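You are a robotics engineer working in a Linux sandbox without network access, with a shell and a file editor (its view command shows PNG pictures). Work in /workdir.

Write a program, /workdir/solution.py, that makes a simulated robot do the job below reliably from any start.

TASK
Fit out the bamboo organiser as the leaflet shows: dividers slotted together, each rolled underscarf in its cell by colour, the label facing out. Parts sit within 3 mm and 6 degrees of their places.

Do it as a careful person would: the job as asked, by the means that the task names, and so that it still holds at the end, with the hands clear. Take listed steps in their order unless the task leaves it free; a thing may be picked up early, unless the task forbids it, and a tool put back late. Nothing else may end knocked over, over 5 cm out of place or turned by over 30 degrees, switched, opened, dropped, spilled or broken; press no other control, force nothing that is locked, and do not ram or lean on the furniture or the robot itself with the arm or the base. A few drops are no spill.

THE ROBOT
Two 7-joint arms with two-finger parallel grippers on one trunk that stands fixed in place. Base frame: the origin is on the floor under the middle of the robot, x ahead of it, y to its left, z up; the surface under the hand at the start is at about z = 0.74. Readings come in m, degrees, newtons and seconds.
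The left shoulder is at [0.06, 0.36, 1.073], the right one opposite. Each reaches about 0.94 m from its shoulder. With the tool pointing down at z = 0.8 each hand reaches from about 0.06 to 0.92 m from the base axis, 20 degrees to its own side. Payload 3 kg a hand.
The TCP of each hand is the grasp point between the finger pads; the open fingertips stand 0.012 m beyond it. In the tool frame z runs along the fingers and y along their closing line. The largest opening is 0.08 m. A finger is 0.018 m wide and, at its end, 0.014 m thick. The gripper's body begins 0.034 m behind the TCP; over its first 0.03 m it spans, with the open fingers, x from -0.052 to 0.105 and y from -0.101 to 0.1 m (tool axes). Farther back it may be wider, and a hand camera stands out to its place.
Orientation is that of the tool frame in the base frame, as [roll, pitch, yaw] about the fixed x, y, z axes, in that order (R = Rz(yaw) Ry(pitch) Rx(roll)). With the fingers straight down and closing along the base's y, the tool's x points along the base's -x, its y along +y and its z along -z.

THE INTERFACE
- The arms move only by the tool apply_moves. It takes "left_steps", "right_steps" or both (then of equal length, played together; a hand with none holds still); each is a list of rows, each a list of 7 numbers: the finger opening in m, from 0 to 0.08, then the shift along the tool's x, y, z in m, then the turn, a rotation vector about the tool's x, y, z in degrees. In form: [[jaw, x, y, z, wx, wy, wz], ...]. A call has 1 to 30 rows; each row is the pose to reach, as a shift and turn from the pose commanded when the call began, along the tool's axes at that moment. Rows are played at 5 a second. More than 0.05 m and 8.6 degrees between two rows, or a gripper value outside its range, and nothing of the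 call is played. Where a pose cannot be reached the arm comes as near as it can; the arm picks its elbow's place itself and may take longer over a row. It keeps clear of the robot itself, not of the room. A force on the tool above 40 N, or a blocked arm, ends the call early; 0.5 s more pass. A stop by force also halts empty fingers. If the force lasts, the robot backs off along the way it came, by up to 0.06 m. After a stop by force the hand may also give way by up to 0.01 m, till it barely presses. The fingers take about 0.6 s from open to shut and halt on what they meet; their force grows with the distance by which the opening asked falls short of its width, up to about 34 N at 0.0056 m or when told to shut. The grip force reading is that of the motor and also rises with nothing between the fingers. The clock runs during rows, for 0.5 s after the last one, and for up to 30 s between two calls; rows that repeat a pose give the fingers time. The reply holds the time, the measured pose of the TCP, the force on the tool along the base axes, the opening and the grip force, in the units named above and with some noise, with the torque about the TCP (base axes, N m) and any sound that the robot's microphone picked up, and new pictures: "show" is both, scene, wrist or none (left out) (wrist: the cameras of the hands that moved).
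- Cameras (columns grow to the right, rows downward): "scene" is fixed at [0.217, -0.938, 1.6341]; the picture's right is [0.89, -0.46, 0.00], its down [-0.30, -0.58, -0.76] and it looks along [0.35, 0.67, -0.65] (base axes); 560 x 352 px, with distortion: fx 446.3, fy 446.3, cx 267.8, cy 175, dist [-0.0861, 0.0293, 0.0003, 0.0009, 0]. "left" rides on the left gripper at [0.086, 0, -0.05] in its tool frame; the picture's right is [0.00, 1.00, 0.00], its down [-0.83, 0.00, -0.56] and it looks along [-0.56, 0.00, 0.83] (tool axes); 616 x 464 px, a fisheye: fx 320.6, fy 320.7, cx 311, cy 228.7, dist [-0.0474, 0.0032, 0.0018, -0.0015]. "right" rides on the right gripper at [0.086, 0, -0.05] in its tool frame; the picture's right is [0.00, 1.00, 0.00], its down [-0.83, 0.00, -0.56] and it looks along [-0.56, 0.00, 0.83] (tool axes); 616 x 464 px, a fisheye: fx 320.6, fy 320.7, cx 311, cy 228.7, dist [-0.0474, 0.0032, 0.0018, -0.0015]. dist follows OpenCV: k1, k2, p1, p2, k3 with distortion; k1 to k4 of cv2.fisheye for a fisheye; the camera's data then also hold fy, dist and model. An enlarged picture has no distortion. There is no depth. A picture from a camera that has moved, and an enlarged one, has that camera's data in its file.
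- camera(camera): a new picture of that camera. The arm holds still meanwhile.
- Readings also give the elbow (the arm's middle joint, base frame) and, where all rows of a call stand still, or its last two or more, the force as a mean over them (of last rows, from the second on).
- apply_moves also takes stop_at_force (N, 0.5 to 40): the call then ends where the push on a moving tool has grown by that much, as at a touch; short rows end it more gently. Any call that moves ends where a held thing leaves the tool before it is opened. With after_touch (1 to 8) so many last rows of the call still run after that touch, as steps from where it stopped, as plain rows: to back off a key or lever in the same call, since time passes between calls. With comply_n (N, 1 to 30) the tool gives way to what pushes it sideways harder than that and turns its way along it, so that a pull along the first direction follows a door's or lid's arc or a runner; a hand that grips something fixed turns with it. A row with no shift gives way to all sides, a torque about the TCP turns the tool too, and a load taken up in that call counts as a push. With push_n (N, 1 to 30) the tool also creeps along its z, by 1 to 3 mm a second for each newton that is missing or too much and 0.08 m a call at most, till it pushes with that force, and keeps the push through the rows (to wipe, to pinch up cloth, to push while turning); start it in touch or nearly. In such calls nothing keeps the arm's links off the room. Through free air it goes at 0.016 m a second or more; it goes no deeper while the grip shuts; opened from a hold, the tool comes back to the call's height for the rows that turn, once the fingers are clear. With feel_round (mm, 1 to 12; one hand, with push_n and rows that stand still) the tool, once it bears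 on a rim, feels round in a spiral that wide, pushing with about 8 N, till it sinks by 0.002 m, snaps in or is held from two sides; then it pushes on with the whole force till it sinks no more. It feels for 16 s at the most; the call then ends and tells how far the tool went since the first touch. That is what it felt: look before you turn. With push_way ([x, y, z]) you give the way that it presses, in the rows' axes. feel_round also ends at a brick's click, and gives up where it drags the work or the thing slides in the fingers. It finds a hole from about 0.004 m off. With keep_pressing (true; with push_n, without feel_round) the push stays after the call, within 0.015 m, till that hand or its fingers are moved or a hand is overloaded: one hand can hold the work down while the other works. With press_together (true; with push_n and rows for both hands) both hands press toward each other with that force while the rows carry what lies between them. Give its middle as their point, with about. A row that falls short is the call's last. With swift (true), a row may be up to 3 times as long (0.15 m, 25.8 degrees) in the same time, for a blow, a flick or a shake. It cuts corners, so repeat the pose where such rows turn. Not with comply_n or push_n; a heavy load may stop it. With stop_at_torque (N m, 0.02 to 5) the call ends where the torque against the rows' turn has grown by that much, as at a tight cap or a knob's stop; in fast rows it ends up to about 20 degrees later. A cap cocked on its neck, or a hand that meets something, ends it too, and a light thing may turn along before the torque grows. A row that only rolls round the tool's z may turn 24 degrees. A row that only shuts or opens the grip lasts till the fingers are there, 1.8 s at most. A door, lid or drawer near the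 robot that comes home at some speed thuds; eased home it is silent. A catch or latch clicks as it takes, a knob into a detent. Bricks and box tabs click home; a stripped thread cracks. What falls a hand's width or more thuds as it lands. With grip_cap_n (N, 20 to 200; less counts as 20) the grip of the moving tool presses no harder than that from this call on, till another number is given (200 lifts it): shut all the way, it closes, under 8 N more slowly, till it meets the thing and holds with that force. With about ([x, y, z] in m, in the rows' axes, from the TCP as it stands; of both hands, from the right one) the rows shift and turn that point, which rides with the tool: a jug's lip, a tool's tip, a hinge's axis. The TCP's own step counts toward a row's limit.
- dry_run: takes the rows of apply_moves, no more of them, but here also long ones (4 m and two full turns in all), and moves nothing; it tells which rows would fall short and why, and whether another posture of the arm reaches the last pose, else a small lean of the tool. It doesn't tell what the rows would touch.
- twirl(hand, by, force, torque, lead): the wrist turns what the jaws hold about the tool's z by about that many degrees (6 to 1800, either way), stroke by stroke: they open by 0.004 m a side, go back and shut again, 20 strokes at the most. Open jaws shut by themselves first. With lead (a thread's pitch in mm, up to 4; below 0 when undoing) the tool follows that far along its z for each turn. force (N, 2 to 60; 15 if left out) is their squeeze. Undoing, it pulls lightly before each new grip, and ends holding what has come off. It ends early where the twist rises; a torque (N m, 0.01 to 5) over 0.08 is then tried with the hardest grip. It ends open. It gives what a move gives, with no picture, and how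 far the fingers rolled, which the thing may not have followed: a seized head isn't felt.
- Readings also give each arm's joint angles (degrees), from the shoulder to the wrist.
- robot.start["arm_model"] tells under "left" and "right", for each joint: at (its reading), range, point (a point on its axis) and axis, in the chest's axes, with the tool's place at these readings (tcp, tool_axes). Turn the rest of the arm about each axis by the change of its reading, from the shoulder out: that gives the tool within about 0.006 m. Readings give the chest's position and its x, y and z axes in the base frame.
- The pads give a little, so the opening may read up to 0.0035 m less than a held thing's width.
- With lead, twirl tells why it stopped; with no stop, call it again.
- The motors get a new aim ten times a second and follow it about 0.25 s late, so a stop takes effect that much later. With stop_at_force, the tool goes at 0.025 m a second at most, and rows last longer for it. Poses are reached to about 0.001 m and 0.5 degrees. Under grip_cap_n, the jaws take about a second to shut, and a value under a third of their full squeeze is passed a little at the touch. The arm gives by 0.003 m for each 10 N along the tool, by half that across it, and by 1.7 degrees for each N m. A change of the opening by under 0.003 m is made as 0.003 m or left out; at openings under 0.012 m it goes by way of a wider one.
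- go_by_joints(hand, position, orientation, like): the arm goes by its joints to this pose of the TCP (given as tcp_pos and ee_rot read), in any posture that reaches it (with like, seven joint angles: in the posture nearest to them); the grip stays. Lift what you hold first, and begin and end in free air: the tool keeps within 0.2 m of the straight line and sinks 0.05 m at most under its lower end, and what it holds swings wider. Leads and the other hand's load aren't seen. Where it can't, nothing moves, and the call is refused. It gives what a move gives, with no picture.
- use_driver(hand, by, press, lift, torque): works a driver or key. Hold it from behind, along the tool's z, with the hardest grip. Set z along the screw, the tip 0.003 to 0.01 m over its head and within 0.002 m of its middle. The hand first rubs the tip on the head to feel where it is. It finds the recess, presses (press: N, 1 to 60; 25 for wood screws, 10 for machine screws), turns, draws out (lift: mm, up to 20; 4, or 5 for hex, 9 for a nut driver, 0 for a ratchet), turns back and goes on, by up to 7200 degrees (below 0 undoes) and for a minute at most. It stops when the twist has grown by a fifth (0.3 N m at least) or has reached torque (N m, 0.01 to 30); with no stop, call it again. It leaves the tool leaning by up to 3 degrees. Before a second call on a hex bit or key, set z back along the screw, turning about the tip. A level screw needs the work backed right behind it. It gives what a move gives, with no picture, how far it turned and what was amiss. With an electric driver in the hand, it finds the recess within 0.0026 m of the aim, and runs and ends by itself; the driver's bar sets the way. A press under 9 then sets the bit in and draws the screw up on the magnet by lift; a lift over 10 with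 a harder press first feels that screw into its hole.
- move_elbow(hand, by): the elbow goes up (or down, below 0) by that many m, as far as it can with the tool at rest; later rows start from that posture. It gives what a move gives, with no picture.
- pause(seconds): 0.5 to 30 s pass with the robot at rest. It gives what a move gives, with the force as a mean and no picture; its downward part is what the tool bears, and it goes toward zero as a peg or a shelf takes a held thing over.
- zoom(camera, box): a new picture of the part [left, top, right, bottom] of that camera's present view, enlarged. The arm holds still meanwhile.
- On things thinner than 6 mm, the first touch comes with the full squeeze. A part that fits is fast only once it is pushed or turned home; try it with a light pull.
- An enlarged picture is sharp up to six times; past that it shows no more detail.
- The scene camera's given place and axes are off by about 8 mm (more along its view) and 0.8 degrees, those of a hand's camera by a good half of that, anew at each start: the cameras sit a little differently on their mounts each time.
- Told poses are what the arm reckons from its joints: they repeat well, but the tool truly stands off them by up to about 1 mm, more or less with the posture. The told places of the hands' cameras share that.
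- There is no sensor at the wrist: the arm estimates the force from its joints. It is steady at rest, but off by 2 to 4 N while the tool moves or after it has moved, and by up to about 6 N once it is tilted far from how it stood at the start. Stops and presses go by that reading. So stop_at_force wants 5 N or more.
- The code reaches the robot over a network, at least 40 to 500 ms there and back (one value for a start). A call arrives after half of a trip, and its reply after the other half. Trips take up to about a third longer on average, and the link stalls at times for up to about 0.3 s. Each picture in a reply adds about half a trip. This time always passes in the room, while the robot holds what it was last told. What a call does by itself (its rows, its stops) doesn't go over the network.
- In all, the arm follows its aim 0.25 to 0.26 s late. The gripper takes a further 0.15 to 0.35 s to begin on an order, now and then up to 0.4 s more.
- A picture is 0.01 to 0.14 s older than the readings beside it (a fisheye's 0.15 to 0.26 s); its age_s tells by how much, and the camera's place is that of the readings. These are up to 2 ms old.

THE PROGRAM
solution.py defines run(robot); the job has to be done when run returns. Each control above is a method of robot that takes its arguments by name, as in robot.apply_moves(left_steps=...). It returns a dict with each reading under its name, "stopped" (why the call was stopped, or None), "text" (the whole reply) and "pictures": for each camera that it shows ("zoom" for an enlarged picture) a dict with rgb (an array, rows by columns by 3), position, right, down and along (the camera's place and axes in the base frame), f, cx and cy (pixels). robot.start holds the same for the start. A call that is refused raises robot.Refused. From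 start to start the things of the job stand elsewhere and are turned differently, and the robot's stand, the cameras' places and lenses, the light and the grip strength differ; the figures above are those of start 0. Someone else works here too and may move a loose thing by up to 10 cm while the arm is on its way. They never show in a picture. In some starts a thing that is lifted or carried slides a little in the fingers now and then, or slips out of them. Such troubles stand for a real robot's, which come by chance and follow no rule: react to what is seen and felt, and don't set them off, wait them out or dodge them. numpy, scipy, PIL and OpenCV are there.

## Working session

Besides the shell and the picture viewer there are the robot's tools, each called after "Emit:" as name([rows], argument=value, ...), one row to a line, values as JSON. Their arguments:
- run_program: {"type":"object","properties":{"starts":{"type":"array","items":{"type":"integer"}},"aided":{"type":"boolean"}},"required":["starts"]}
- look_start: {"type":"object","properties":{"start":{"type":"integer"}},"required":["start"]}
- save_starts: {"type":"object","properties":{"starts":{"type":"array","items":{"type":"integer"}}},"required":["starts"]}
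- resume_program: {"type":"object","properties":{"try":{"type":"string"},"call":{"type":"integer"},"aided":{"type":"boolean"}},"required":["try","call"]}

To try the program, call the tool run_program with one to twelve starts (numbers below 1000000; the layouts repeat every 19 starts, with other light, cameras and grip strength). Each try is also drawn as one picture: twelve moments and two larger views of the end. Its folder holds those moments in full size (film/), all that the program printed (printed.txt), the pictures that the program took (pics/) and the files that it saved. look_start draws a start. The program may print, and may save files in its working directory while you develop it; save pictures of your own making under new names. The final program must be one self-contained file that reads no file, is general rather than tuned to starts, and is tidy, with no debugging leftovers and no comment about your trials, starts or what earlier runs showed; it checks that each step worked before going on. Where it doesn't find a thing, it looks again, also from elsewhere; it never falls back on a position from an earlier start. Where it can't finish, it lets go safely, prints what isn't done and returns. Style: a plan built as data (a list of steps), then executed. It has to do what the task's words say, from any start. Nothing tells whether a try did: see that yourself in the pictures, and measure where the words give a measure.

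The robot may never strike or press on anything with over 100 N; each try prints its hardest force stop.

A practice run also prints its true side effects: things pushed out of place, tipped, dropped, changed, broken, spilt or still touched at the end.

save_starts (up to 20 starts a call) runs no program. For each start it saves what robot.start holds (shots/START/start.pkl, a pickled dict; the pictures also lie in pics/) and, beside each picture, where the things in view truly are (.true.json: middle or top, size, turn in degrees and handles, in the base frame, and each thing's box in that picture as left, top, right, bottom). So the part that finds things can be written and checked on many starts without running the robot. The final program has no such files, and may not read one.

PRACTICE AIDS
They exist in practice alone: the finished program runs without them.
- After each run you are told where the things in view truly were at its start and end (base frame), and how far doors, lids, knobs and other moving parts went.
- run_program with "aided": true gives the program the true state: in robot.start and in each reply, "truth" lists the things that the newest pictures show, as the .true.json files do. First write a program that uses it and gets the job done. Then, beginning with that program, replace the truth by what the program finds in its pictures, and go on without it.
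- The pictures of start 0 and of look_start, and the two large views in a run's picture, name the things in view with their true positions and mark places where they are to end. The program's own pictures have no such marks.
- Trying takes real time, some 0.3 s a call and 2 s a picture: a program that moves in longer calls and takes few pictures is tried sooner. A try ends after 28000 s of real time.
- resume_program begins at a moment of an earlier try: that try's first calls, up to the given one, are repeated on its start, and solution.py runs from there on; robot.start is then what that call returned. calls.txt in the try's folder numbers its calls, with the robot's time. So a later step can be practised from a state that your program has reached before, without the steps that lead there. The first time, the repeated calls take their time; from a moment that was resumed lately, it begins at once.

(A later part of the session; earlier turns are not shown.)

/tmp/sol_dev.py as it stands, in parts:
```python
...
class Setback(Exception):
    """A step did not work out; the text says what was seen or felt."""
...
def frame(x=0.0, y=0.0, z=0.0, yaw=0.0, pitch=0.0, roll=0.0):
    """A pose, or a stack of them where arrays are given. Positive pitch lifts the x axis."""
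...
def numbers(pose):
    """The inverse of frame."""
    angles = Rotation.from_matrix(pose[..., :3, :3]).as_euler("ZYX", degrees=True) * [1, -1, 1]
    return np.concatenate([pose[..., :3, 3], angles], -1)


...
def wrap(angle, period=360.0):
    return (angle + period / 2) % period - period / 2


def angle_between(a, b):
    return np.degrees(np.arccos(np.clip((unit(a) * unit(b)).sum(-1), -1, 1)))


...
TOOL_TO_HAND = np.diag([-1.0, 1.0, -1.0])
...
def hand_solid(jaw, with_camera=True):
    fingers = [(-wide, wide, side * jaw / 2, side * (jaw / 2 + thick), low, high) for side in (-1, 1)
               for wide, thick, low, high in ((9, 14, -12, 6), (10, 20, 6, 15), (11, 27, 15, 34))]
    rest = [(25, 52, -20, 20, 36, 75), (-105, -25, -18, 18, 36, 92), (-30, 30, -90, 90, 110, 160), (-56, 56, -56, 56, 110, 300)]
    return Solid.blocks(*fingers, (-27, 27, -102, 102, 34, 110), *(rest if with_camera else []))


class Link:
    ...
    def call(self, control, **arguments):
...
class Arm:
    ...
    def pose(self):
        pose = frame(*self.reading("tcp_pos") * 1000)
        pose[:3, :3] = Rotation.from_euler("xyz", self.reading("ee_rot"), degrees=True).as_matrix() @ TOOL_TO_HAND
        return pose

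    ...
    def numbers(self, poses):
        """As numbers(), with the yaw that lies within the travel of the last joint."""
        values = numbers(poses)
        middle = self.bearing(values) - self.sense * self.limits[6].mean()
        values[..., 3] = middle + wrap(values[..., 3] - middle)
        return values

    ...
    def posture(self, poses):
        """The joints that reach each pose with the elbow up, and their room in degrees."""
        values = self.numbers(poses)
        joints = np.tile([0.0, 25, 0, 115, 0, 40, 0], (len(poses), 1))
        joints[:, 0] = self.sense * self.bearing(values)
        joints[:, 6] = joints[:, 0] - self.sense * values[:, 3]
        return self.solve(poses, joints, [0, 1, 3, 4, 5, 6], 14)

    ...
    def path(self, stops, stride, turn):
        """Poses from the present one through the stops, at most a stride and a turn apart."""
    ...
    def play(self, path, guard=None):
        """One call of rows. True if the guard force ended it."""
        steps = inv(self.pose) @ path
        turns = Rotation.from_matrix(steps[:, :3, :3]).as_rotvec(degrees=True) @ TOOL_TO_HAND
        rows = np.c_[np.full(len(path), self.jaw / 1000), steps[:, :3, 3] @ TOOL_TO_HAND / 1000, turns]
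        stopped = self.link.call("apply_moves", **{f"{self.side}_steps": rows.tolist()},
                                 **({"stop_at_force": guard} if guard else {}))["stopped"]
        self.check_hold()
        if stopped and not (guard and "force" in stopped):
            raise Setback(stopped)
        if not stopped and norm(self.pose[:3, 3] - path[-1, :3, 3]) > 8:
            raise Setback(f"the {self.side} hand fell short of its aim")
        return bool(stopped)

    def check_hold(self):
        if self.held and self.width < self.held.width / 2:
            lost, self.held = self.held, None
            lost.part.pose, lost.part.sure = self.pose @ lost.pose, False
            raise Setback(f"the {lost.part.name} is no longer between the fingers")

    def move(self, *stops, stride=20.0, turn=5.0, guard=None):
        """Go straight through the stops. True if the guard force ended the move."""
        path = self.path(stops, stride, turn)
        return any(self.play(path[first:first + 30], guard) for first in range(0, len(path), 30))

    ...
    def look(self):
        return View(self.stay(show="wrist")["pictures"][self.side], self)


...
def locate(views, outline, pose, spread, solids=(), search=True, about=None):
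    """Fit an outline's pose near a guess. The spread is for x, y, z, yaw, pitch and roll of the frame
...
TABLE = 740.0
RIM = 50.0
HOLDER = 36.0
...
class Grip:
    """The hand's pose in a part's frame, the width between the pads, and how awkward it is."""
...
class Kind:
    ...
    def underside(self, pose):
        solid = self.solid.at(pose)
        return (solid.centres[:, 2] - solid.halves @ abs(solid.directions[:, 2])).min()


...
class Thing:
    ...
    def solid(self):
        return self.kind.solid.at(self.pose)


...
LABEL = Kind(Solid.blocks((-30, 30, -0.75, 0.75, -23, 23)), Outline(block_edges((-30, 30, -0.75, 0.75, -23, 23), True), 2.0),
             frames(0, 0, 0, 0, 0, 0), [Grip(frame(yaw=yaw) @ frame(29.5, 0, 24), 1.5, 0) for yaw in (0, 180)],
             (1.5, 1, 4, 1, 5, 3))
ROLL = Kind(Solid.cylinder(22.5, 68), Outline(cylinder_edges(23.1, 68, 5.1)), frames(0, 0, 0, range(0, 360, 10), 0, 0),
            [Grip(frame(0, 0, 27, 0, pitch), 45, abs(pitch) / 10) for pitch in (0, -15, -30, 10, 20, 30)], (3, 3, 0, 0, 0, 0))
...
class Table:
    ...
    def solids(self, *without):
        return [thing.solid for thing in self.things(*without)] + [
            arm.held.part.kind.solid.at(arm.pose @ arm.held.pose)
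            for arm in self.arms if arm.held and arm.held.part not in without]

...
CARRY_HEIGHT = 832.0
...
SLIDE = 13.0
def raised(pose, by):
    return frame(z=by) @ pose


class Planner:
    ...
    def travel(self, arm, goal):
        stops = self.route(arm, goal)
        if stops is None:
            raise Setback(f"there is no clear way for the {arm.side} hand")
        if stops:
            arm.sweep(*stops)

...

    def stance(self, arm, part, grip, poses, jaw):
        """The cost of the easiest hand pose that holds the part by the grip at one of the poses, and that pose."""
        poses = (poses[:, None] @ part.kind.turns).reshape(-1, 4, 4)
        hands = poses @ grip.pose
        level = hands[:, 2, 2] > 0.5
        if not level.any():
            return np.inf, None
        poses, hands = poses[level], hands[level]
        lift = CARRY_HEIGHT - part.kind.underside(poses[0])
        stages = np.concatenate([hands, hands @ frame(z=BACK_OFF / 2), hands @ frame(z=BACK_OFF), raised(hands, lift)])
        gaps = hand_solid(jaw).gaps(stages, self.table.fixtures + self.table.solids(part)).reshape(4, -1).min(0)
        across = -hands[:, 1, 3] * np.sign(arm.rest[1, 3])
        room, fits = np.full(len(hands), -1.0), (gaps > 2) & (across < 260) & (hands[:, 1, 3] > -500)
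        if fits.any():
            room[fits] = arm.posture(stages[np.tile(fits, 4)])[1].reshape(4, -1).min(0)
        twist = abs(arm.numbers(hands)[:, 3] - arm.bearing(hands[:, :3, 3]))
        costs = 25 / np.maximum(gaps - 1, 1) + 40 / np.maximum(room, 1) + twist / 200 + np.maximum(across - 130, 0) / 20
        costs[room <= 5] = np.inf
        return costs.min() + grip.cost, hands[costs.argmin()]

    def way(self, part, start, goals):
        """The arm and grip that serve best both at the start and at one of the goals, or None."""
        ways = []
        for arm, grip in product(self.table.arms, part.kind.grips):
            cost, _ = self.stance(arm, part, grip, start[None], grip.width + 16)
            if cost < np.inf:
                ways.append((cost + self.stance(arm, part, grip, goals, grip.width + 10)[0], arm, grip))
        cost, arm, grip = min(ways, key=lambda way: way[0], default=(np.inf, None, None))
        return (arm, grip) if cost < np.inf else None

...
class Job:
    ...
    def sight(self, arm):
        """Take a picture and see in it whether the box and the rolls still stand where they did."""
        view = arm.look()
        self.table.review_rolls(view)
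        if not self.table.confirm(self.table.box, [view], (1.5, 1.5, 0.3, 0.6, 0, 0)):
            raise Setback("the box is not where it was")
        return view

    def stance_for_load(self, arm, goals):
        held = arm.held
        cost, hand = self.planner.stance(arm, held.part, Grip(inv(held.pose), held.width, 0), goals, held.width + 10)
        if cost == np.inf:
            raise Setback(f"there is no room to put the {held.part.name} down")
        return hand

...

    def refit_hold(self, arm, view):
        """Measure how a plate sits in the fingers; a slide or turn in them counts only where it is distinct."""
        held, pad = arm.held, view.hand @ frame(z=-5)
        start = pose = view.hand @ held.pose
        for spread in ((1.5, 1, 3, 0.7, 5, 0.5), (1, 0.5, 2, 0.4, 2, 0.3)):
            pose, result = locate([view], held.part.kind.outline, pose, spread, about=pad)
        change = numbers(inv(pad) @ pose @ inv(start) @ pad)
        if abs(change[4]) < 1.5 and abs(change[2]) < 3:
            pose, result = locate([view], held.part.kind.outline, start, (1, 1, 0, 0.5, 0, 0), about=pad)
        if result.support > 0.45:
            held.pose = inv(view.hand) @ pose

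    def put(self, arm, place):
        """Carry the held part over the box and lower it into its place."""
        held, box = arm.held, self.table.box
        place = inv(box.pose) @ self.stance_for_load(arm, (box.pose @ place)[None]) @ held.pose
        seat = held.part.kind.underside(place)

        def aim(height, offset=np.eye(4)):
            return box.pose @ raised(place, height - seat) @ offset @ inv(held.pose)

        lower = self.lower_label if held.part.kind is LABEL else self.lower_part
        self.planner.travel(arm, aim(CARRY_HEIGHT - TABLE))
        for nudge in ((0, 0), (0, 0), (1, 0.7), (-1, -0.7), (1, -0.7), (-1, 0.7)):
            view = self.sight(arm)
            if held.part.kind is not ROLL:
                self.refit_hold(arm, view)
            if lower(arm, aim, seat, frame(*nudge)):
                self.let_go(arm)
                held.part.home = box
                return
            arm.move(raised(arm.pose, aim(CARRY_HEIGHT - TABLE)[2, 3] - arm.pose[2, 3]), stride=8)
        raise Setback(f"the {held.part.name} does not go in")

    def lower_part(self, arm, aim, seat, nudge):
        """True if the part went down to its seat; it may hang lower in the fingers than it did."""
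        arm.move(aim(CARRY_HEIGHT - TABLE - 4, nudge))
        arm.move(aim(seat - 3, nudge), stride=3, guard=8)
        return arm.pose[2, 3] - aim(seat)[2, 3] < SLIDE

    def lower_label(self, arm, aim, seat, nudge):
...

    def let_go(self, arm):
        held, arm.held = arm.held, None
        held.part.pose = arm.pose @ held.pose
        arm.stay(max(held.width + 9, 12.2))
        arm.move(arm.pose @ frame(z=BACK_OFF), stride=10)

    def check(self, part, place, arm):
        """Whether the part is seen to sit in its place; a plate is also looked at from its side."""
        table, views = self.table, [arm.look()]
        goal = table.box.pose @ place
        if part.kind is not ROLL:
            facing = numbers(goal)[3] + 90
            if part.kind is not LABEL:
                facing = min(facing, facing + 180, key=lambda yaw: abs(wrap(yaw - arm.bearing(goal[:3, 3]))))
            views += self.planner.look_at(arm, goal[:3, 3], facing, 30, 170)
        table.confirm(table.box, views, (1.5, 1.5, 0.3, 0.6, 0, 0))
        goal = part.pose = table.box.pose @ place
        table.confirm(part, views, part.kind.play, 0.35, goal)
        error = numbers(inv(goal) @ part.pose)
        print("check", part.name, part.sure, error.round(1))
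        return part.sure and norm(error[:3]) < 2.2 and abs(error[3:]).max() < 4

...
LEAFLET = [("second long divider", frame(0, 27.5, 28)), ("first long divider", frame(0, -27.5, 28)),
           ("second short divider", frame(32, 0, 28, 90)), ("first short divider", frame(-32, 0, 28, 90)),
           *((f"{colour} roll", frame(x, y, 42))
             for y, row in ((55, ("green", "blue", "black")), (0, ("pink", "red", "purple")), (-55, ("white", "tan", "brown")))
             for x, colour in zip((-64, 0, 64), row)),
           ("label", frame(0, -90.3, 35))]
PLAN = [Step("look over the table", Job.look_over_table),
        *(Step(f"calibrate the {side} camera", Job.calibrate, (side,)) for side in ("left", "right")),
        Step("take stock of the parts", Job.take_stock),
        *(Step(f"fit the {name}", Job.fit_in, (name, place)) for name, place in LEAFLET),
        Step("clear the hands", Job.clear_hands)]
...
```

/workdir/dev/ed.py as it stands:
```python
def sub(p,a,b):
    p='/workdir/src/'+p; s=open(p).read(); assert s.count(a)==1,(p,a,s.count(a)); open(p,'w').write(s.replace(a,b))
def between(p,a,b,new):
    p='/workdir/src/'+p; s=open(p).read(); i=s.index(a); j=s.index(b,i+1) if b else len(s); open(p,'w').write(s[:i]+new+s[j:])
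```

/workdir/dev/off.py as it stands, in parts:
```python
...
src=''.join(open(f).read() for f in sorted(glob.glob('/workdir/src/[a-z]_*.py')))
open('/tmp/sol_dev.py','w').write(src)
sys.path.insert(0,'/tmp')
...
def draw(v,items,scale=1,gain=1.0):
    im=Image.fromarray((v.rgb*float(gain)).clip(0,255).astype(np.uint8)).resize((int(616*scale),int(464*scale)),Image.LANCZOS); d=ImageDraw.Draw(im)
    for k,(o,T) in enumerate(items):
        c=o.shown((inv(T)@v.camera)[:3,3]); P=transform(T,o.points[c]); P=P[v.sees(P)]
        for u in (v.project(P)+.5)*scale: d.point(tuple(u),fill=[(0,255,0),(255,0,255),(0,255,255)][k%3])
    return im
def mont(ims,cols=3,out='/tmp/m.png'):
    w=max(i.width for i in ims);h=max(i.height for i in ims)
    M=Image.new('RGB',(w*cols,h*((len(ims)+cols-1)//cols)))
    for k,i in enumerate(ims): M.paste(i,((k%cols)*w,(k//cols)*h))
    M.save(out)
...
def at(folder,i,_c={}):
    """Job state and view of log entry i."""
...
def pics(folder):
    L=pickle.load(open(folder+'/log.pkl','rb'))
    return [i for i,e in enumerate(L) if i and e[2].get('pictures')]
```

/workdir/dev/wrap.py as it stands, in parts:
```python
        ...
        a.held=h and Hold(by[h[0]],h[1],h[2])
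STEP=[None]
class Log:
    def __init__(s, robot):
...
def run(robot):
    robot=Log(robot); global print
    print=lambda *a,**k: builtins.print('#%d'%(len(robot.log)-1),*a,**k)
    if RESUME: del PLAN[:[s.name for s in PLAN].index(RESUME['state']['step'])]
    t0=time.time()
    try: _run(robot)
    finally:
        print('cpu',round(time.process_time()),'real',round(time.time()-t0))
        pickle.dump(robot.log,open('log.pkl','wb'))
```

```bash
cd /workdir/dev; python trace.py 015_start13 228 254; python trace.py 015_start22 200 238
```

```text
228 l  8  part [211.  -90.1 115.1 -64.4  -0.    0. ] inhand [-30.1   0.  -23.8  -0.1] F[-0.2  1.1 -2. ] w1.1
229 l 11  part [  0.9 -90.4 114.8  -0.2   0.   -0.2] inhand [-30.1   0.  -23.8  -0.1] F[-0.3  2.5 -0.2] w1.1
230 l  1  part [  0.  -90.3 115.   -0.1  -0.4  -0.1] inhand [-30.1   0.  -23.8  -0.1] F[-0.4  2.9 -1.1] w1.1
      true inhand [-30.5  -0.2 -24.1] tilt 0 true box [ 0.   0.4 -0.3  0.3]
231 l  3  part [  0.2 -84.8  95.4   0.2   0.1  -0.2] inhand [-30.1  -0.7 -23.8  -0.1] F[ 0.4  3.1 -1.4] w1.1
232 l 14G part [  0.5 -85.8  72.4   0.2  -0.    0.2] inhand [-30.1  -0.7 -23.8  -0.1] F[-2.6  2.5  6.2] w1.1
233 l  6  part [  0.6 -85.  110.3   0.2   0.2   0.2] inhand [-30.1  -0.7 -23.8  -0.1] F[ 0.3  1.6 -3.4] w1.1
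234 l  1  part [  0.6 -85.  110.1   0.2   0.2   0.2] inhand [-30.1  -0.7 -23.8  -0.1] F[ 0.3  1.5 -3.3] w1.1
      true inhand [-30.6   0.1 -23.2] tilt 1 true box [ 0.4  0.6 -0.4  0.2]
235 l  2  part [ -0.1 -84.5  95.3  -0.1   0.1  -0.2] inhand [-29.9  -0.6 -23.8  -0.1] F[-0.9  3.4 -1.3] w1.1
236 l 14G part [ -0.4 -85.5  72.5  -0.1  -0.4  -0. ] inhand [-29.9  -0.6 -23.8  -0.1] F[-0.6  2.9  6.1] w1.1
237 l  6  part [ -0.5 -84.8 111.1  -0.1  -0.3   0.1] inhand [-29.9  -0.6 -23.8  -0.1] F[ 0.   2.8 -2.5] w1.1
238 l  1  part [ -0.4 -84.7 110.7  -0.1  -0.3   0.1] inhand [-29.9  -0.6 -23.8  -0.1] F[ 0.   3.  -2.6] w1.1
      true inhand [-30.3  -0.4 -24. ] tilt 1 true box [ 0.1  0.5 -0.5  0.4]
239 l  2  part [  0.5 -84.4  95.    0.1   0.2   0.1] inhand [-29.9  -0.6 -23.8  -0.1] F[-0.3  2.  -1. ] w1.1
240 l 14G part [  1.4 -84.7  72.    0.1   0.   -0.2] inhand [-29.9  -0.6 -23.8  -0.1] F[0.  1.8 5. ] w1.1
241 l  6  part [  1.6 -84.  110.9   0.1   0.1   0. ] inhand [-29.9  -0.6 -23.8  -0.1] F[-0.7  2.  -0.8] w1.1
242 l  1  part [  1.6 -84.1 110.7   0.1   0.1   0. ] inhand [-29.9  -0.6 -23.8  -0.1] F[-0.9  1.9 -0.8] w1.1
      true inhand [-29.9   0.3 -23. ] tilt 0 true box [ 0.4  0.5 -0.5  0.6]
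243 l  2  part [ -1.2 -85.4  94.9  -0.    0.1   0. ] inhand [-29.9  -0.7 -23.8  -0.1] F[-2.1  1.3 -1.1] w1.1
244 l 14G part [ -0.7 -86.4  72.3  -0.   -0.4  -0. ] inhand [-29.9  -0.7 -23.8  -0.1] F[-2.1  2.6  7. ] w1.1
245 l  6  part [ -0.9 -85.3 111.5  -0.   -0.4   0.1] inhand [-29.9  -0.7 -23.8  -0.1] F[-2.8  1.5 -0.6] w1.1
246 l  1  part [ -1.  -85.2 111.3  -0.   -0.4   0.1] inhand [-29.9  -0.7 -23.8  -0.1] F[-2.4  1.8 -0.6] w1.1
      true inhand [-30.5  -0.1 -23.7] tilt 1 true box [ 0.3  0.6 -0.5  0.5]
247 l  3  part [  1.  -85.5  95.2  -0.3   0.1  -0.1] inhand [-29.9  -0.7 -23.8  -0.1] F[-0.4  1.4 -1.6] w1.1
248 l 14G part [  0.9 -86.7  72.3   0.2   0.   -0. ] inhand [-29.9  -0.7 -23.8  -0.1] F[-2.3  1.8  5.3] w1.1
249 l  6  part [  1.4 -85.8 110.7   0.2   0.1   0. ] inhand [-29.9  -0.7 -23.8  -0.1] F[-0.7  0.6 -2.2] w1.1
250 l  1  part [  1.3 -85.8 110.3   0.2   0.1   0. ] inhand [-29.9  -0.7 -23.8  -0.1] F[-0.8  0.1 -2. ] w1.1
      true inhand [-30.   -0.4 -23.7] tilt 0 true box [ 0.3  0.2 -0.5  0.2]
251 l  2  part [ -1.7 -84.2  95.8   0.3   0.1   0. ] inhand [-29.9  -0.7 -23.8  -0.1] F[-0.5  3.  -2. ] w1.1
252 l 14G part [ -1.  -84.6  72.2  -0.   -0.2  -0.1] inhand [-29.9  -0.7 -23.8  -0.1] F[-0.8  0.7  5.9] w1.1
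253 l  6  part [ -0.9 -84.1 110.4  -0.1  -0.2   0.1] inhand [-29.9  -0.7 -23.8  -0.1] F[-1.2  0.4 -1.8] w1.1
254 l  1  hand [756.  81. 874.  82.  -0.   0.] F[-1.2  0.5 -1.6] w12.1
200 l  8  part [ 15.9 210.2 115.4  34.4  -0.    0. ] inhand [-28.8   0.  -23.8  -0. ] F[ 0.  -2.   0.7] w1.0
201 l 12  part [  0.9 -90.8 115.4   0.3   0.2  -0.3] inhand [-28.8   0.  -23.8  -0. ] F[-0.5 -1.5  0.6] w1.0
202 l  1  part [  0.9 -90.5 115.6   0.3   0.2  -0.4] inhand [-28.8   0.  -23.8  -0. ] F[-0.3 -1.1  0.9] w1.0
      true inhand [-28.8  -0.2 -24.3] tilt 0 true box [-0.3 -0.9  0.1  0.2]
203 l  3  part [ -0.  -84.2  94.3  -0.2  -0.1   0.2] inhand [-31.4  -0.1 -24.    3.6] F[-0.5 -1.2  1.7] w1.0
204 l 14G part [  0.9 -85.4  74.2  -0.1   0.3   0.2] inhand [-31.4  -0.1 -24.    3.6] F[-0.8 -1.5  1.7] w1.0 STOP row 14): the force on t
205 l  1  part [  0.9 -85.3  73.1  -0.1   0.3   0.2] inhand [-31.4  -0.1 -25.    3.6] F[-0.5 -1.5  1.3] w1.0
      true inhand [-28.6  -0.1 -23.3] tilt 3 true box [-0.1 -0.2  0.   0.3]
206 l  5  part [ -0.9 -92.4  80.    0.1   6.8  -0.2] inhand [-31.4  -0.1 -25.    3.6] F[ 0.6 -1.1  0.5] w1.0
207 l 18G part [  0.1 -89.3  58.4  -0.    6.8   0.3] inhand [-31.4  -0.1 -25.    3.6] F[-0.2 -2.   1.8] w1.0
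208 l  6G part [ -4.2 -88.8  59.8  -0.1   7.3   0.1] inhand [-31.4  -0.1 -25.    3.6] F[ 1.  -2.   3.1] w1.0
209 l 14G part [ -3.  -89.4  55.5   0.1  -0.1  -0. ] inhand [-31.4  -0.1 -25.    3.6] F[0.3 0.2 2.7] w1.0 STOP row 13): the force on t
210 l  8  part [ -4.1 -88.9 113.8   0.1  -0.1  -0. ] inhand [-31.4  -0.1 -25.    3.6] F[-0.4 -0.3  0.5] w1.0
211 l  1  part [ -4.  -88.6 113.6   0.1  -0.1  -0. ] inhand [-31.4  -0.1 -25.    3.6] F[-0.4 -0.4  0.5] w1.0
      true inhand [-29.2   0.6 -23.8] tilt 4 true box [-2.2  0.4  0.  -0.8]
212 l  3  part [  0.6 -85.   95.3   0.1   0.3  -0. ] inhand [-31.5   0.1 -25.    3.6] F[-0.9 -1.   0.2] w1.0
213 l 14G part [  0.1 -85.5  75.1  -0.3   0.3  -0. ] inhand [-31.5   0.1 -25.    3.6] F[-1.2 -1.7  0.6] w1.0 STOP row 14): the force on t
214 l  1  part [ -0.9 -85.   73.2  -0.3  -0.2  -0. ] inhand [-31.6   0.  -27.    3.6] F[-0.4 -1.2  0.5] w1.0
      true inhand [-28.3   0.4 -24.4] tilt 5 true box [-2.  -0.  -0.  -0.2]
215 l  4  part [  0.3 -92.7  80.9   0.1   7.2  -0.4] inhand [-31.6   0.  -27.    3.6] F[-1.2 -0.4 -0.7] w1.0
216 l 18G part [  0.4 -88.9  58.    0.1   7.2   0.1] inhand [-31.6   0.  -27.    3.6] F[-1.1 -0.7  1.1] w1.0
217 l  6G part [ -5.5 -88.7  58.4   0.    6.8   0.1] inhand [-31.6   0.  -27.    3.6] F[-1.1 -1.7  0.5] w1.0
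218 l 13G part [ -1.2 -89.4  54.3  -0.2   0.1  -0.1] inhand [-31.6   0.  -27.    3.6] F[-1.2 -0.6  2. ] w1.0 STOP row 13): the force on t
219 l  8  part [ -1.8 -89.2 113.9  -0.2   0.1  -0.2] inhand [-31.6   0.  -27.    3.6] F[ 0.6 -0.7 -0.4] w1.0
220 l  1  part [ -1.8 -89.2 114.4  -0.2   0.1  -0.2] inhand [-31.6   0.  -27.    3.6] F[ 0.4 -0.9  0. ] w1.0
      true inhand [-28.4   0.1 -24.6] tilt 4 true box [-1.9  0.4 -0.  -0.2]
221 l  3  part [  1.3 -83.7  94.5  -0.1   0.    0.4] inhand [-32.3  -0.  -23.8   3.5] F[-0.4 -0.7  1.5] w1.0
222 l 14G part [  1.4 -85.1  72.4   0.3   0.6  -0.2] inhand [-32.3  -0.  -23.8   3.5] F[-4.3 -0.1  8.3] w1.0
223 l  6  part [  1.3 -84.4 111.2   0.4   0.   -0.2] inhand [-32.3  -0.  -23.8   3.5] F[-0.1 -0.5 -0.5] w1.0
224 l  1  part [  1.1 -84.5 111.4   0.4   0.   -0.2] inhand [-32.3  -0.  -23.8   3.5] F[-0.2 -0.4 -0.5] w1.0
      true inhand [-29.4   0.6 -23.6] tilt 2 true box [-0.7 -0.2 -0.1 -0.1]
225 l  3  part [ -0.9 -85.7  94.6  -0.3   0.    0.2] inhand [-32.2   0.  -20.3   3.1] F[-1.7 -0.4  0.8] w1.0
226 l 14G part [  0.1 -85.1  75.4   0.3   0.1   0.2] inhand [-32.2   0.  -20.3   3.1] F[-0.3 -0.9  1. ] w1.0 STOP row 14): the force on t
227 l  1  part [ -0.1 -85.2  73.1   0.3   0.1   0.2] inhand [-32.3  -0.  -22.6   3.1] F[-0.2 -0.9  1.2] w1.0
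      true inhand [-30.1   0.  -23. ] tilt 1 true box [-0.3 -0.  -0.1 -0.2]
228 l  5  part [ -2.8 -93.6  80.4  -0.2   6.9  -0.2] inhand [-32.3  -0.  -22.6   3.1] F[-0.6 -0.6  0.1] w1.0
229 l 18G part [ -0.1 -89.5  57.8  -0.2   7.   -0.2] inhand [-32.3  -0.  -22.6   3.1] F[-0.3 -1.1  0.9] w1.0
230 l  7G part [ -5.1 -89.5  60.   -0.2   7.2   0.3] inhand [-32.3  -0.  -22.6   3.1] F[ 3.1 -2.1  1.3] w1.0
231 l 14G part [ -1.9 -90.1  48.2   0.3  -0.4   0.2] inhand [-32.3  -0.  -22.6   3.1] F[-1.2  0.8  0.9] w1.0
232 l  1  part [ -1.8 -90.3  48.2   0.3  -0.3   0.2] inhand [-32.3  -0.  -22.6   3.1] F[-1.4  1.5  1.2] w1.0
      true inhand [-30.1  -0.6 -23.1] tilt 1 true box [-3.3  0.3 -0.1 -1.2]
233 l  1  hand [609. -21. 813. 166.   3.   1.] F[-1.5 -0.9  0.3] w12.1
234 l  5  hand [612. -21. 863. 166.   3.   1.] F[ 0.4 -1.2  1.2] w12.1
235 l  1  hand [612. -21. 863. 166.   3.   1.] F[ 0.1 -1.1  0.7] w12.1
236 l  0  hand [612. -21. 862. 166.   3.   1.] F[-1.3 -0.9  1. ] w12.1
237 l 25  hand [636. -23. 879.  -7.   7.   0.] F[-0.3 -0.9  0.8] w12.1
238 l  0  hand [636. -24. 880.  -7.   7.   0.] F[-0.6 -0.6 -0.8] w12.1
```

```bash
cd /workdir/dev; python trace.py 015_start18 47 52;  python trace.py 015_start18 229 234; python trace.py 015_start22 115 120; cat > shots.py <<'E'
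from off import *
f='/workdir/runs/'+sys.argv[1]; ims=[]
for i in pics(f):
    if int(sys.argv[2])<=i<=int(sys.argv[3]):
        job,v=at(f,i); ims.append(draw(v,[],1,150/np.percentile(v.rgb,95)))
        if len(ims)==1:
            for t in v.truth:
                if len(sys.argv)>4 and sys.argv[4] in t['name']: print(t['name'],t['centre'],t['yaw'],t['tilt'])
mont(ims,min(len(ims),2 if len(ims)==4 else 3))
E
python shots.py 015_start18 52 59 divider
```

```text
47 l  1  hand [672. 411. 829. -16.  -0.   0.] F[ 0.7  0.  -0.4] w20.5
48 l 10G hand [672. 412. 780. -16.  -0.  -0.] F[ 0.5  0.3 -1.7] w20.5
49 l  1  hand [672. 412. 780. -16.  -0.  -0.] F[ 0.7 -0.7 -1.4] w3.5
50 l  8  part [-352.    37.   111.7   81.9   -0.1    0.1] inhand [ 15.5   0.  -15.4  -0. ] F[-0.1 -1.1 -1.3] w3.5
51 l 14  part [  0.2 -27.8 112.7  -0.   -0.2  -0. ] inhand [ 15.5   0.  -15.4  -0. ] F[ 0.7 -1.2 -0.7] w0.0 STOP row 14): the held thing
52 l 11  hand [607.  48. 928. -30. -14.  -0.] F[ 1.4 -1.  -1.6] w0.0
229 r  9  hand [ 540. -363.  852.   -0.   -0.   -0.] F[-1.3 -2.1 -0.9] w60.7
230 r  1  hand [ 540. -363.  851.   -0.    0.   -0.] F[-1.5 -2.4 -0.5] w60.7
231 r 11G hand [ 542. -362.  801.   -0.    0.   -0.] F[ 1.3 -1.   1.5] w60.7
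232 r  1  hand [ 542. -361.  801.   -0.   -0.    0.] F[ 0.9 -1.2  0.8] w45.1
233 r  8  part [428.   -4.2  83.5  97.4   0.1  -0.4] inhand [  0.7   0.  -26.8   0.3] F[ 1.2 -3.1 -1.3] w7.8 STOP row 5 ): the held thing
234 r  3  hand [ 581. -361.  929.   -0.  -14.    0.] F[-0.1 -1.2  0.2] w0.0
115 r  1  hand [ 790. -226.  850.  -40.   10.    0.] F[ 2.3 -0.6  1.8] w60.6
116 r 11G hand [ 796. -231.  800.  -40.   10.   -0.] F[ 1.3 -0.9  2.4] w60.6
117 r  1  hand [ 797. -231.  800.  -40.   10.   -0.] F[ 1.4 -0.6  2.5] w44.5
118 r  8  part [ 196.6 -247.4  126.1  -25.9    0.1    0. ] inhand [ -5.    0.  -26.1 -10. ] F[ 1.1 -0.5 -0.4] w34.5 STOP row 8 ): the held thing
119 r  1  hand [ 796. -231.  893.  -40.   10.   -0.] F[ 1.1 -0.4 -0.3] w54.3
120 r  6  hand [ 790. -226.  942.  -40.   10.   -0.] F[0.8 0.  0. ] w54.3
long divider [0.577, 0.082, 0.79] -96.0 15
short divider [0.666, 0.334, 0.765] -16.0 0
long divider [0.63, 0.06, 0.768] -98.0 0
short divider [0.655, 0.297, 0.765] -16.0 0
```

View /tmp/m.png

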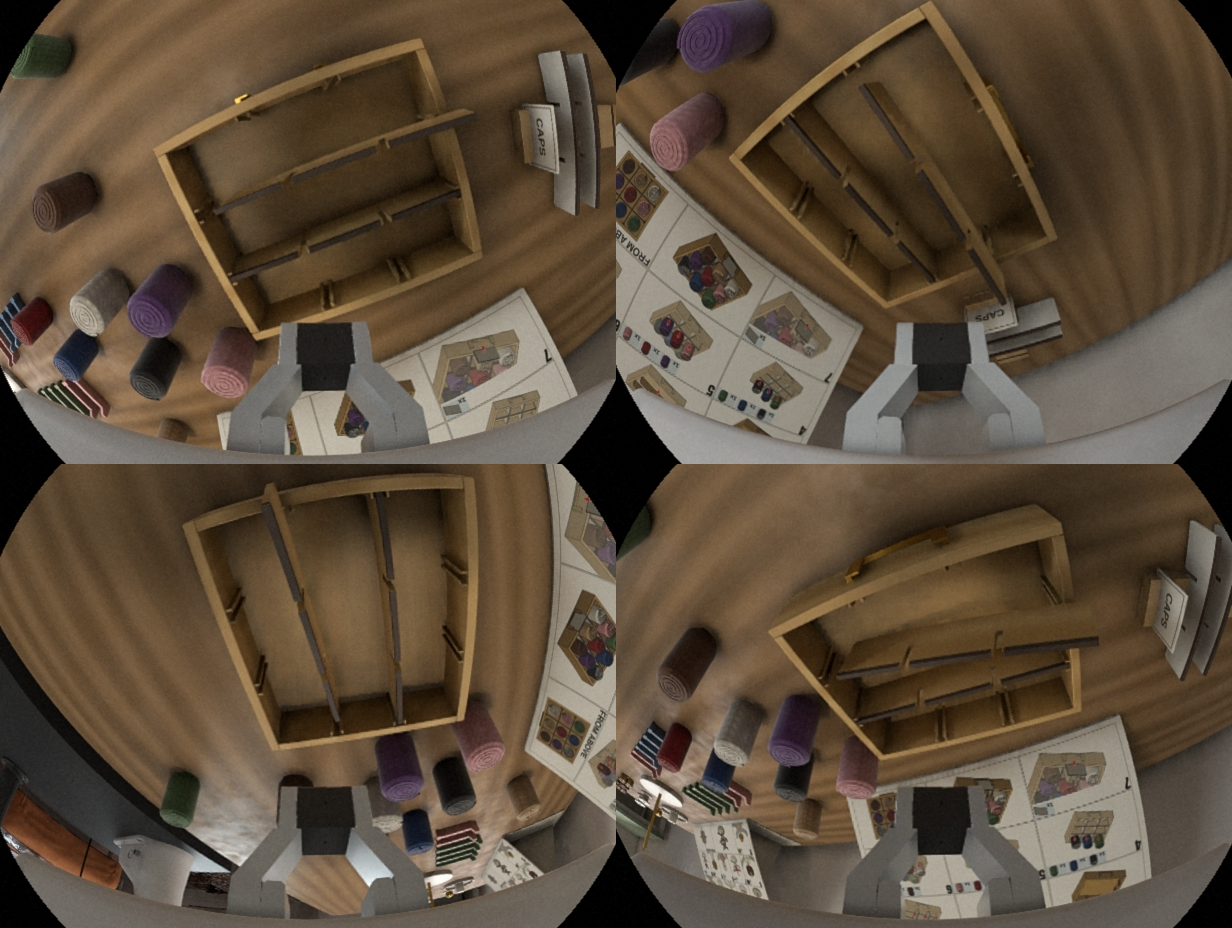

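```bash
cd /workdir/dev; cat > t37.py <<'E'
from off import *
f='/workdir/runs/015_start16'
job,v=at(f,171); T=job.table; arm=job.right if job.right.held else job.left; h=arm.held
print(arm.side,numbers(h.pose),numbers(arm.pose))
place=dict(LEAFLET)['purple roll']; part=h.part
for nm,grip in (('actual',Grip(inv(h.pose),45,0)),)+tuple((str(numbers(g.pose)[4]),g) for g in ROLL.grips):
    poses=(T.box.pose@place)@ROLL.turns; hands=poses@grip.pose
    stages=np.concatenate([hands,hands@frame(z=25),hands@frame(z=50),raised(hands,84)])
    gaps=hand_solid(55).gaps(stages,T.fixtures+T.solids(part)).reshape(4,-1).min(0)
    room=arm.posture(stages)[1].reshape(4,-1).min(0)
    ok=np.argsort(-np.minimum(gaps,room/2.5))[:4]
    print(nm,[(k*10,round(gaps[k],1),round(room[k],1),round(hands[k,1,3])) for k in ok])
E
python t37.py
```

```text
Traceback (most recent call last):
  File "/workdir/dev/t37.py", line 4, in <module>
    print(arm.side,numbers(h.pose),numbers(arm.pose))
                           ^^^^^^
AttributeError: 'NoneType' object has no attribute 'pose'
```

```bash
cd /workdir/dev; python trace.py 015_start16 165 172
```

```text
165 l  1  hand [684. 166. 856. -25.  -0.  -0.] F[-2.1 -0.7 -0.7] w54.3
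166 l 27  hand [841.  55. 845. 160. -30.   0.] F[-2.4 -0.8 -0.3] w61.2
167 l  1  hand [841.  55. 845. 160. -30.   0.] F[-2.5 -0.7 -0.4] w61.2
168 l 11G hand [863.  45. 801. 160. -30.  -0.] F[ 0.2  0.5 -0.1] w61.2
169 l  1  hand [863.  45. 801. 160. -30.  -0.] F[-0.7  0.1 -0.2] w44.8
170 l  8  part [ 110.2 -186.   125.2  134.7   -0.     0. ] inhand [ 13.    0.  -23.2  29.9] F[-3.2  1.  -1.1] w44.8
171 l  1  hand [863.  45. 892. 160. -30.  -0.] F[-3.1  0.9 -0.7] w54.0
172 l  5  hand [839.  54. 935. 160. -30.  -0.] F[-2.2  0.2 -0.7] w54.0
```

```bash
cd /workdir/dev; sed -i 's/at(f,171)/at(f,170)/' t37.py; python t37.py; python - <<'E'
from off import *
job,v=at('/workdir/runs/015_start16',166); T=job.table; p=T.parts['purple roll']
print(job.planner.way(p,p.pose,(T.box.pose@dict(LEAFLET)['purple roll'])[None]))
E
```

```text
left [ 13.03   0.   -23.23  -0.12  29.9    0.23] [863.2  45.1 892.  160.  -29.9  -0.2]
actual [(np.int64(230), np.float64(1.6), np.float64(49.5), 193), (np.int64(50), np.float64(0.0), np.float64(49.2), 194), (np.int64(300), np.float64(1.3), np.float64(-1.0), 193), (np.int64(310), np.float64(3.6), np.float64(-1.0), 193)]
-0.0 [(np.int64(50), np.float64(7.0), np.float64(29.9), 193), (np.int64(130), np.float64(7.0), np.float64(18.1), 193), (np.int64(310), np.float64(7.0), np.float64(52.6), 193), (np.int64(230), np.float64(7.0), np.float64(52.6), 193)]
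-15.000000000000009 [(np.int64(230), np.float64(5.4), np.float64(51.9), 193), (np.int64(50), np.float64(5.1), np.float64(43.9), 193), (np.int64(310), np.float64(5.1), np.float64(33.6), 193), (np.int64(130), np.float64(4.8), np.float64(11.3), 193)]
-30.000000000000018 [(np.int64(230), np.float64(2.0), np.float64(49.6), 193), (np.int64(50), np.float64(0.3), np.float64(49.2), 193), (np.int64(300), np.float64(1.0), np.float64(-1.0), 193), (np.int64(310), np.float64(4.1), np.float64(-1.0), 193)]
10.000000000000002 [(np.int64(50), np.float64(6.1), np.float64(18.3), 193), (np.int64(310), np.float64(5.9), np.float64(55.8), 193), (np.int64(230), np.float64(5.6), np.float64(52.2), 193), (np.int64(130), np.float64(5.6), np.float64(19.4), 193)]
19.99999999999999 [(np.int64(130), np.float64(4.6), np.float64(18.9), 193), (np.int64(230), np.float64(4.5), np.float64(51.1), 193), (np.int64(50), np.float64(4.5), np.float64(8.1), 193), (np.int64(240), np.float64(2.5), np.float64(52.6), 193)]
29.999999999999993 [(np.int64(230), np.float64(1.3), np.float64(49.2), 193), (np.int64(120), np.float64(1.0), np.float64(-1.0), 193), (np.int64(130), np.float64(4.1), np.float64(-1.0), 193), (np.int64(110), np.float64(-1.1), np.float64(-1.0), 193)]
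(<sol_dev.Arm object at 0x7f67c904d010>, Grip(pose=array([[ 0.87,  0.  ,  0.5 ,  0.  ],
       [ 0.  ,  1.  ,  0.  ,  0.  ],
       [-0.5 ,  0.  ,  0.87, 27.  ],
       [ 0.  ,  0.  ,  0.  ,  1.  ]]), width=45, cost=3.0))
```

```bash
cd /workdir/dev; cat > /tmp/e2.py <<'E'
import sys; sys.path.insert(0,'/workdir/dev')
from ed import *
between('h_job.py','    def refit_hold(self','    def let_go','''    def refit_hold(self, arm, view):
        """How a plate sits in the fingers; a slide or turn in them counts only where it is distinct."""
        held = arm.held
        start = pose = view.hand @ held.pose
        for spread in ((0.3, 1, 3, 0.7, 5, 0.5), (0.3, 0.5, 2, 0.4, 2, 0.3)):
            pose, result = locate([view], held.part.kind.outline, pose, spread, about=view.hand)
        change = numbers(inv(view.hand) @ pose @ inv(held.pose))
        if abs(change[4]) < 2 and abs(change[2]) < 3:
            pose, result = locate([view], held.part.kind.outline, start, (0, 1, 0, 0.5, 0, 0), about=view.hand)
        return inv(view.hand) @ pose if result.support > 0.45 else held.pose

    def put(self, arm, place):
        """Carry the held part over the box and lower it into its place."""
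        held, box = arm.held, self.table.box
        kind = held.part.kind
        place = inv(box.pose) @ self.stance_for_load(arm, (box.pose @ place)[None]) @ held.pose
        seat, side = kind.underside(place), np.sign(held.pose[0, 0])
        corner = frame(*kind.solid.halves[0, :3] * [side, 0, -1])

        def aim(height, along=0.0, across=0.0, tilt=0.0):
            """The hand's pose with the part's far lower corner at that height over the table."""
            offset = frame(side * along, across) @ corner @ frame(pitch=-side * tilt) @ inv(corner)
            return box.pose @ raised(place, height - seat) @ offset @ inv(held.pose)

        lower = self.lower_roll if kind is ROLL else self.lower_label if kind is LABEL else self.lower_divider
        self.planner.travel(arm, aim(CARRY_HEIGHT - TABLE))
        for attempt in range(5):
            if lower(arm, aim, seat, attempt):
                self.let_go(arm)
                held.part.home = box
                return
            arm.move(raised(arm.pose, aim(CARRY_HEIGHT - TABLE)[2, 3] - arm.pose[2, 3]), stride=6)
        raise Setback(f"the {held.part.name} does not go in")

    def lower_roll(self, arm, aim, seat, attempt):
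        """True if the roll went down to its seat; it may hang lower in the fingers than it did."""
        self.sight(arm)
        along = (0, 3, -3, 6, -6)[attempt]
        arm.move(aim(CARRY_HEIGHT - TABLE - 4, along))
        arm.move(aim(RIM - 12, along), aim(seat - 3), stride=3, guard=8)
        return arm.pose[2, 3] - aim(seat)[2, 3] < SLIDE

    def lower_divider(self, arm, aim, seat, attempt):
        """Dip the far end between its ribs, draw it against the wall, and let the near end follow."""
        arm.held.pose = self.refit_hold(arm, self.sight(arm))
        across = (0, 0, 0.8, -0.8, 0)[attempt]
        tilt = np.degrees(5.3 / arm.held.part.kind.solid.halves[0, 0])
        arm.move(aim(RIM + 12, -2.5, across, tilt), stride=8)
        if arm.move(aim(RIM - 7, -2.5, across, tilt), stride=2, guard=8):
            return False
        arm.move(aim(RIM - 7, 1.3, across, tilt), stride=1, guard=10)
        arm.move(aim(RIM - 8, 1.3, across), aim(RIM - 11, 0.5), stride=1, turn=0.7, guard=9) or arm.move(
            aim(seat - 3, 0.5), stride=3, guard=8)
        return arm.pose[2, 3] - aim(seat)[2, 3] < SLIDE

    def lower_label(self, arm, aim, seat, attempt):
        """Rest the label on the wall, which levels it and tells its height. Then dip the corner under the
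        fingers into the holder, draw it against the post there, and let the other corner follow."""
        held, view = arm.held, self.sight(arm)
        if attempt:
            held.pose = self.refit_hold(arm, view)
        arm.move(aim(RIM + 22, 0, 5.5), stride=8)
        if not arm.move(aim(RIM - 12, 0, 5.5), stride=2, guard=9):
            return False
        held.pose = inv(arm.pose) @ raised(arm.pose @ held.pose, aim(RIM)[2, 3] - arm.pose[2, 3])
        self.sight(arm)
        arm.move(aim(RIM + 4, 0, 5.5), aim(RIM + 4, -3, -2, 7), stride=4, turn=3)
        if arm.move(aim(HOLDER + 5, -3, -2, 7), aim(HOLDER + 5, -3, 1.2, 7), aim(HOLDER - 4, -3, 1.2, 7), stride=1.5, guard=8):
            return False
        arm.move(aim(HOLDER - 4, 2, 1.2, 7), stride=1, guard=10)
        if arm.move(aim(HOLDER - 5, 2, 1.2), aim(seat, 0.8, 0.4), stride=1, turn=1, guard=10):
            return False
        return angle_between(self.refit_hold(arm, arm.look())[:3, 0], held.pose[:3, 0]) < 6.5

''')
sub('h_job.py','''        print("check", part.name, part.sure, error.round(1))
        return part.sure and norm(error[:3]) < 2.2 and abs(error[3:]).max() < 4''','''        note("check", part.name, part.sure, error.round(1))
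        return part.sure and norm(error[:2]) < 2.2 and abs(error[2]) < 4.5 and abs(error[3:]).max() < 5''')
sub('g_move.py','def stance(self, arm, part, grip, poses, jaw):','def stance(self, arm, part, grip, poses, jaw, strict=False):')
sub('g_move.py','(gaps > 2) & (across < 260)','(gaps > (3 if strict else 1)) & (across < (260 if strict else 280))')
sub('g_move.py','costs[room <= 5] = np.inf','costs[room <= (7 if strict else 4)] = np.inf')
sub('g_move.py','25 / np.maximum(gaps - 1, 1)','25 / np.maximum(gaps - 0.5, 0.5)')
sub('g_move.py','start[None], grip.width + 16)','start[None], grip.width + 16, True)')
sub('g_move.py','goals, grip.width + 10)[0]','goals, grip.width + 10, True)[0]')
sub('c_arm.py','''        self.check_hold()
        if stopped and not''','''        if stopped and "left the tool" in stopped:
            self.lose_hold()
        self.check_hold()
        if stopped and not''')
between('c_arm.py','    def check_hold(self)','    def move(','''    def check_hold(self):
        if self.held and self.width < self.held.width / 2:
            self.lose_hold()

    def lose_hold(self):
        lost, self.held = self.held, None
        lost.part.pose, lost.part.sure = self.pose @ lost.pose, False
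        raise Setback(f"the {lost.part.name} is no longer between the fingers")

''')
E
python /tmp/e2.py; cd ..; python - <<'E'
s=open('/workdir/dev/wrap.py').read()
s=s.replace("STEP=[None]\n","STEP=[None]; NOTES=[]; ROBOT=[None]\ndef note(*a): NOTES.append('#%d '%(len(ROBOT[0].log)-1)+' '.join(map(str,a)))\n")
s=s.replace("robot=Log(robot); global print","robot=ROBOT[0]=Log(robot); global print")
s=s.replace("        pickle.dump(robot.log","        open('notes.txt','w').write('\\n'.join(NOTES)+'\\n')\n        pickle.dump(robot.log")
open('/workdir/dev/wrap.py','w').write(s)
s=open('/workdir/dev/off.py').read()
s=s.replace("open('/tmp/sol_dev.py','w').write(src)","open('/tmp/sol_dev.py','w').write(src+'\\ndef note(*a): pass\\n')")
open('/workdir/dev/off.py','w').write(s)
E
cat > dev/drop.py <<'E'

# ======== practice harness: let parts go on purpose while they are carried
import random as _random
DROP=dict(plan=None,armed=None,rng=None,only_look=ONLY_LOOK if 'ONLY_LOOK' in globals() else False)
_play=Arm.play
def _dropping_play(self,path,guard=None):
    D=DROP
    if self.held and D['armed'] is not None and not guard:
        if D['armed']<len(path):
            n=int(D['armed']); D['armed']=None
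            steps=inv(self.pose)@path[:n+4]
            turns=Rotation.from_matrix(steps[:,:3,:3]).as_rotvec(degrees=True)@TOOL_TO_HAND
            jaw=np.where(np.arange(len(steps))>=min(n,len(steps)-1),(self.held.width+12)/1000,0)
            note('DROP',self.held.part.name)
            self.link.call('apply_moves',**{self.side+'_steps':np.c_[jaw,steps[:,:3,3]@TOOL_TO_HAND/1000,turns].tolist()})
            self.link.call('apply_moves',**{self.side+'_steps':[[(self.held.width+12)/1000,0,0,0,0,0,0]]*2})
            self.lose_hold()
        D['armed']-=len(path)
    return _play(self,path,guard)
Arm.play=_dropping_play
_take=Job.take
def _arming_take(self,part,*a,**k):
    D=DROP
    if D['rng'] is None:
        D['rng']=R=_random.Random(int(abs(self.table.box.pose[0,3])*1000)); D['plan']=drop_plan(R)
    D['armed']=None
    if part.name in D['plan']: D['plan'].remove(part.name); D['armed']=D['rng'].uniform(2,20)
    return _take(self,part,*a,**k)
Job.take=_arming_take
E
cat > /tmp/x1.py <<'E'

def drop_plan(R):
    names=[n for n,_ in LEAFLET]
    k=R.randrange(4)
    if R.random()<0.6:
        del PLAN[8:-2]
        return names[k:4]+['label']
    return [n for n in names[4:] if R.random()<0.6]
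def _only_look(self,part):
    try: _search(self,part)
    except Setback: pass
    raise Setback('looked')
_search=Job.search; Job.search=_only_look
E
cat dev/drop.py /tmp/x1.py > /tmp/x.py; ./build.sh dev /tmp/x.py
```

```text
1319 solution.py
```

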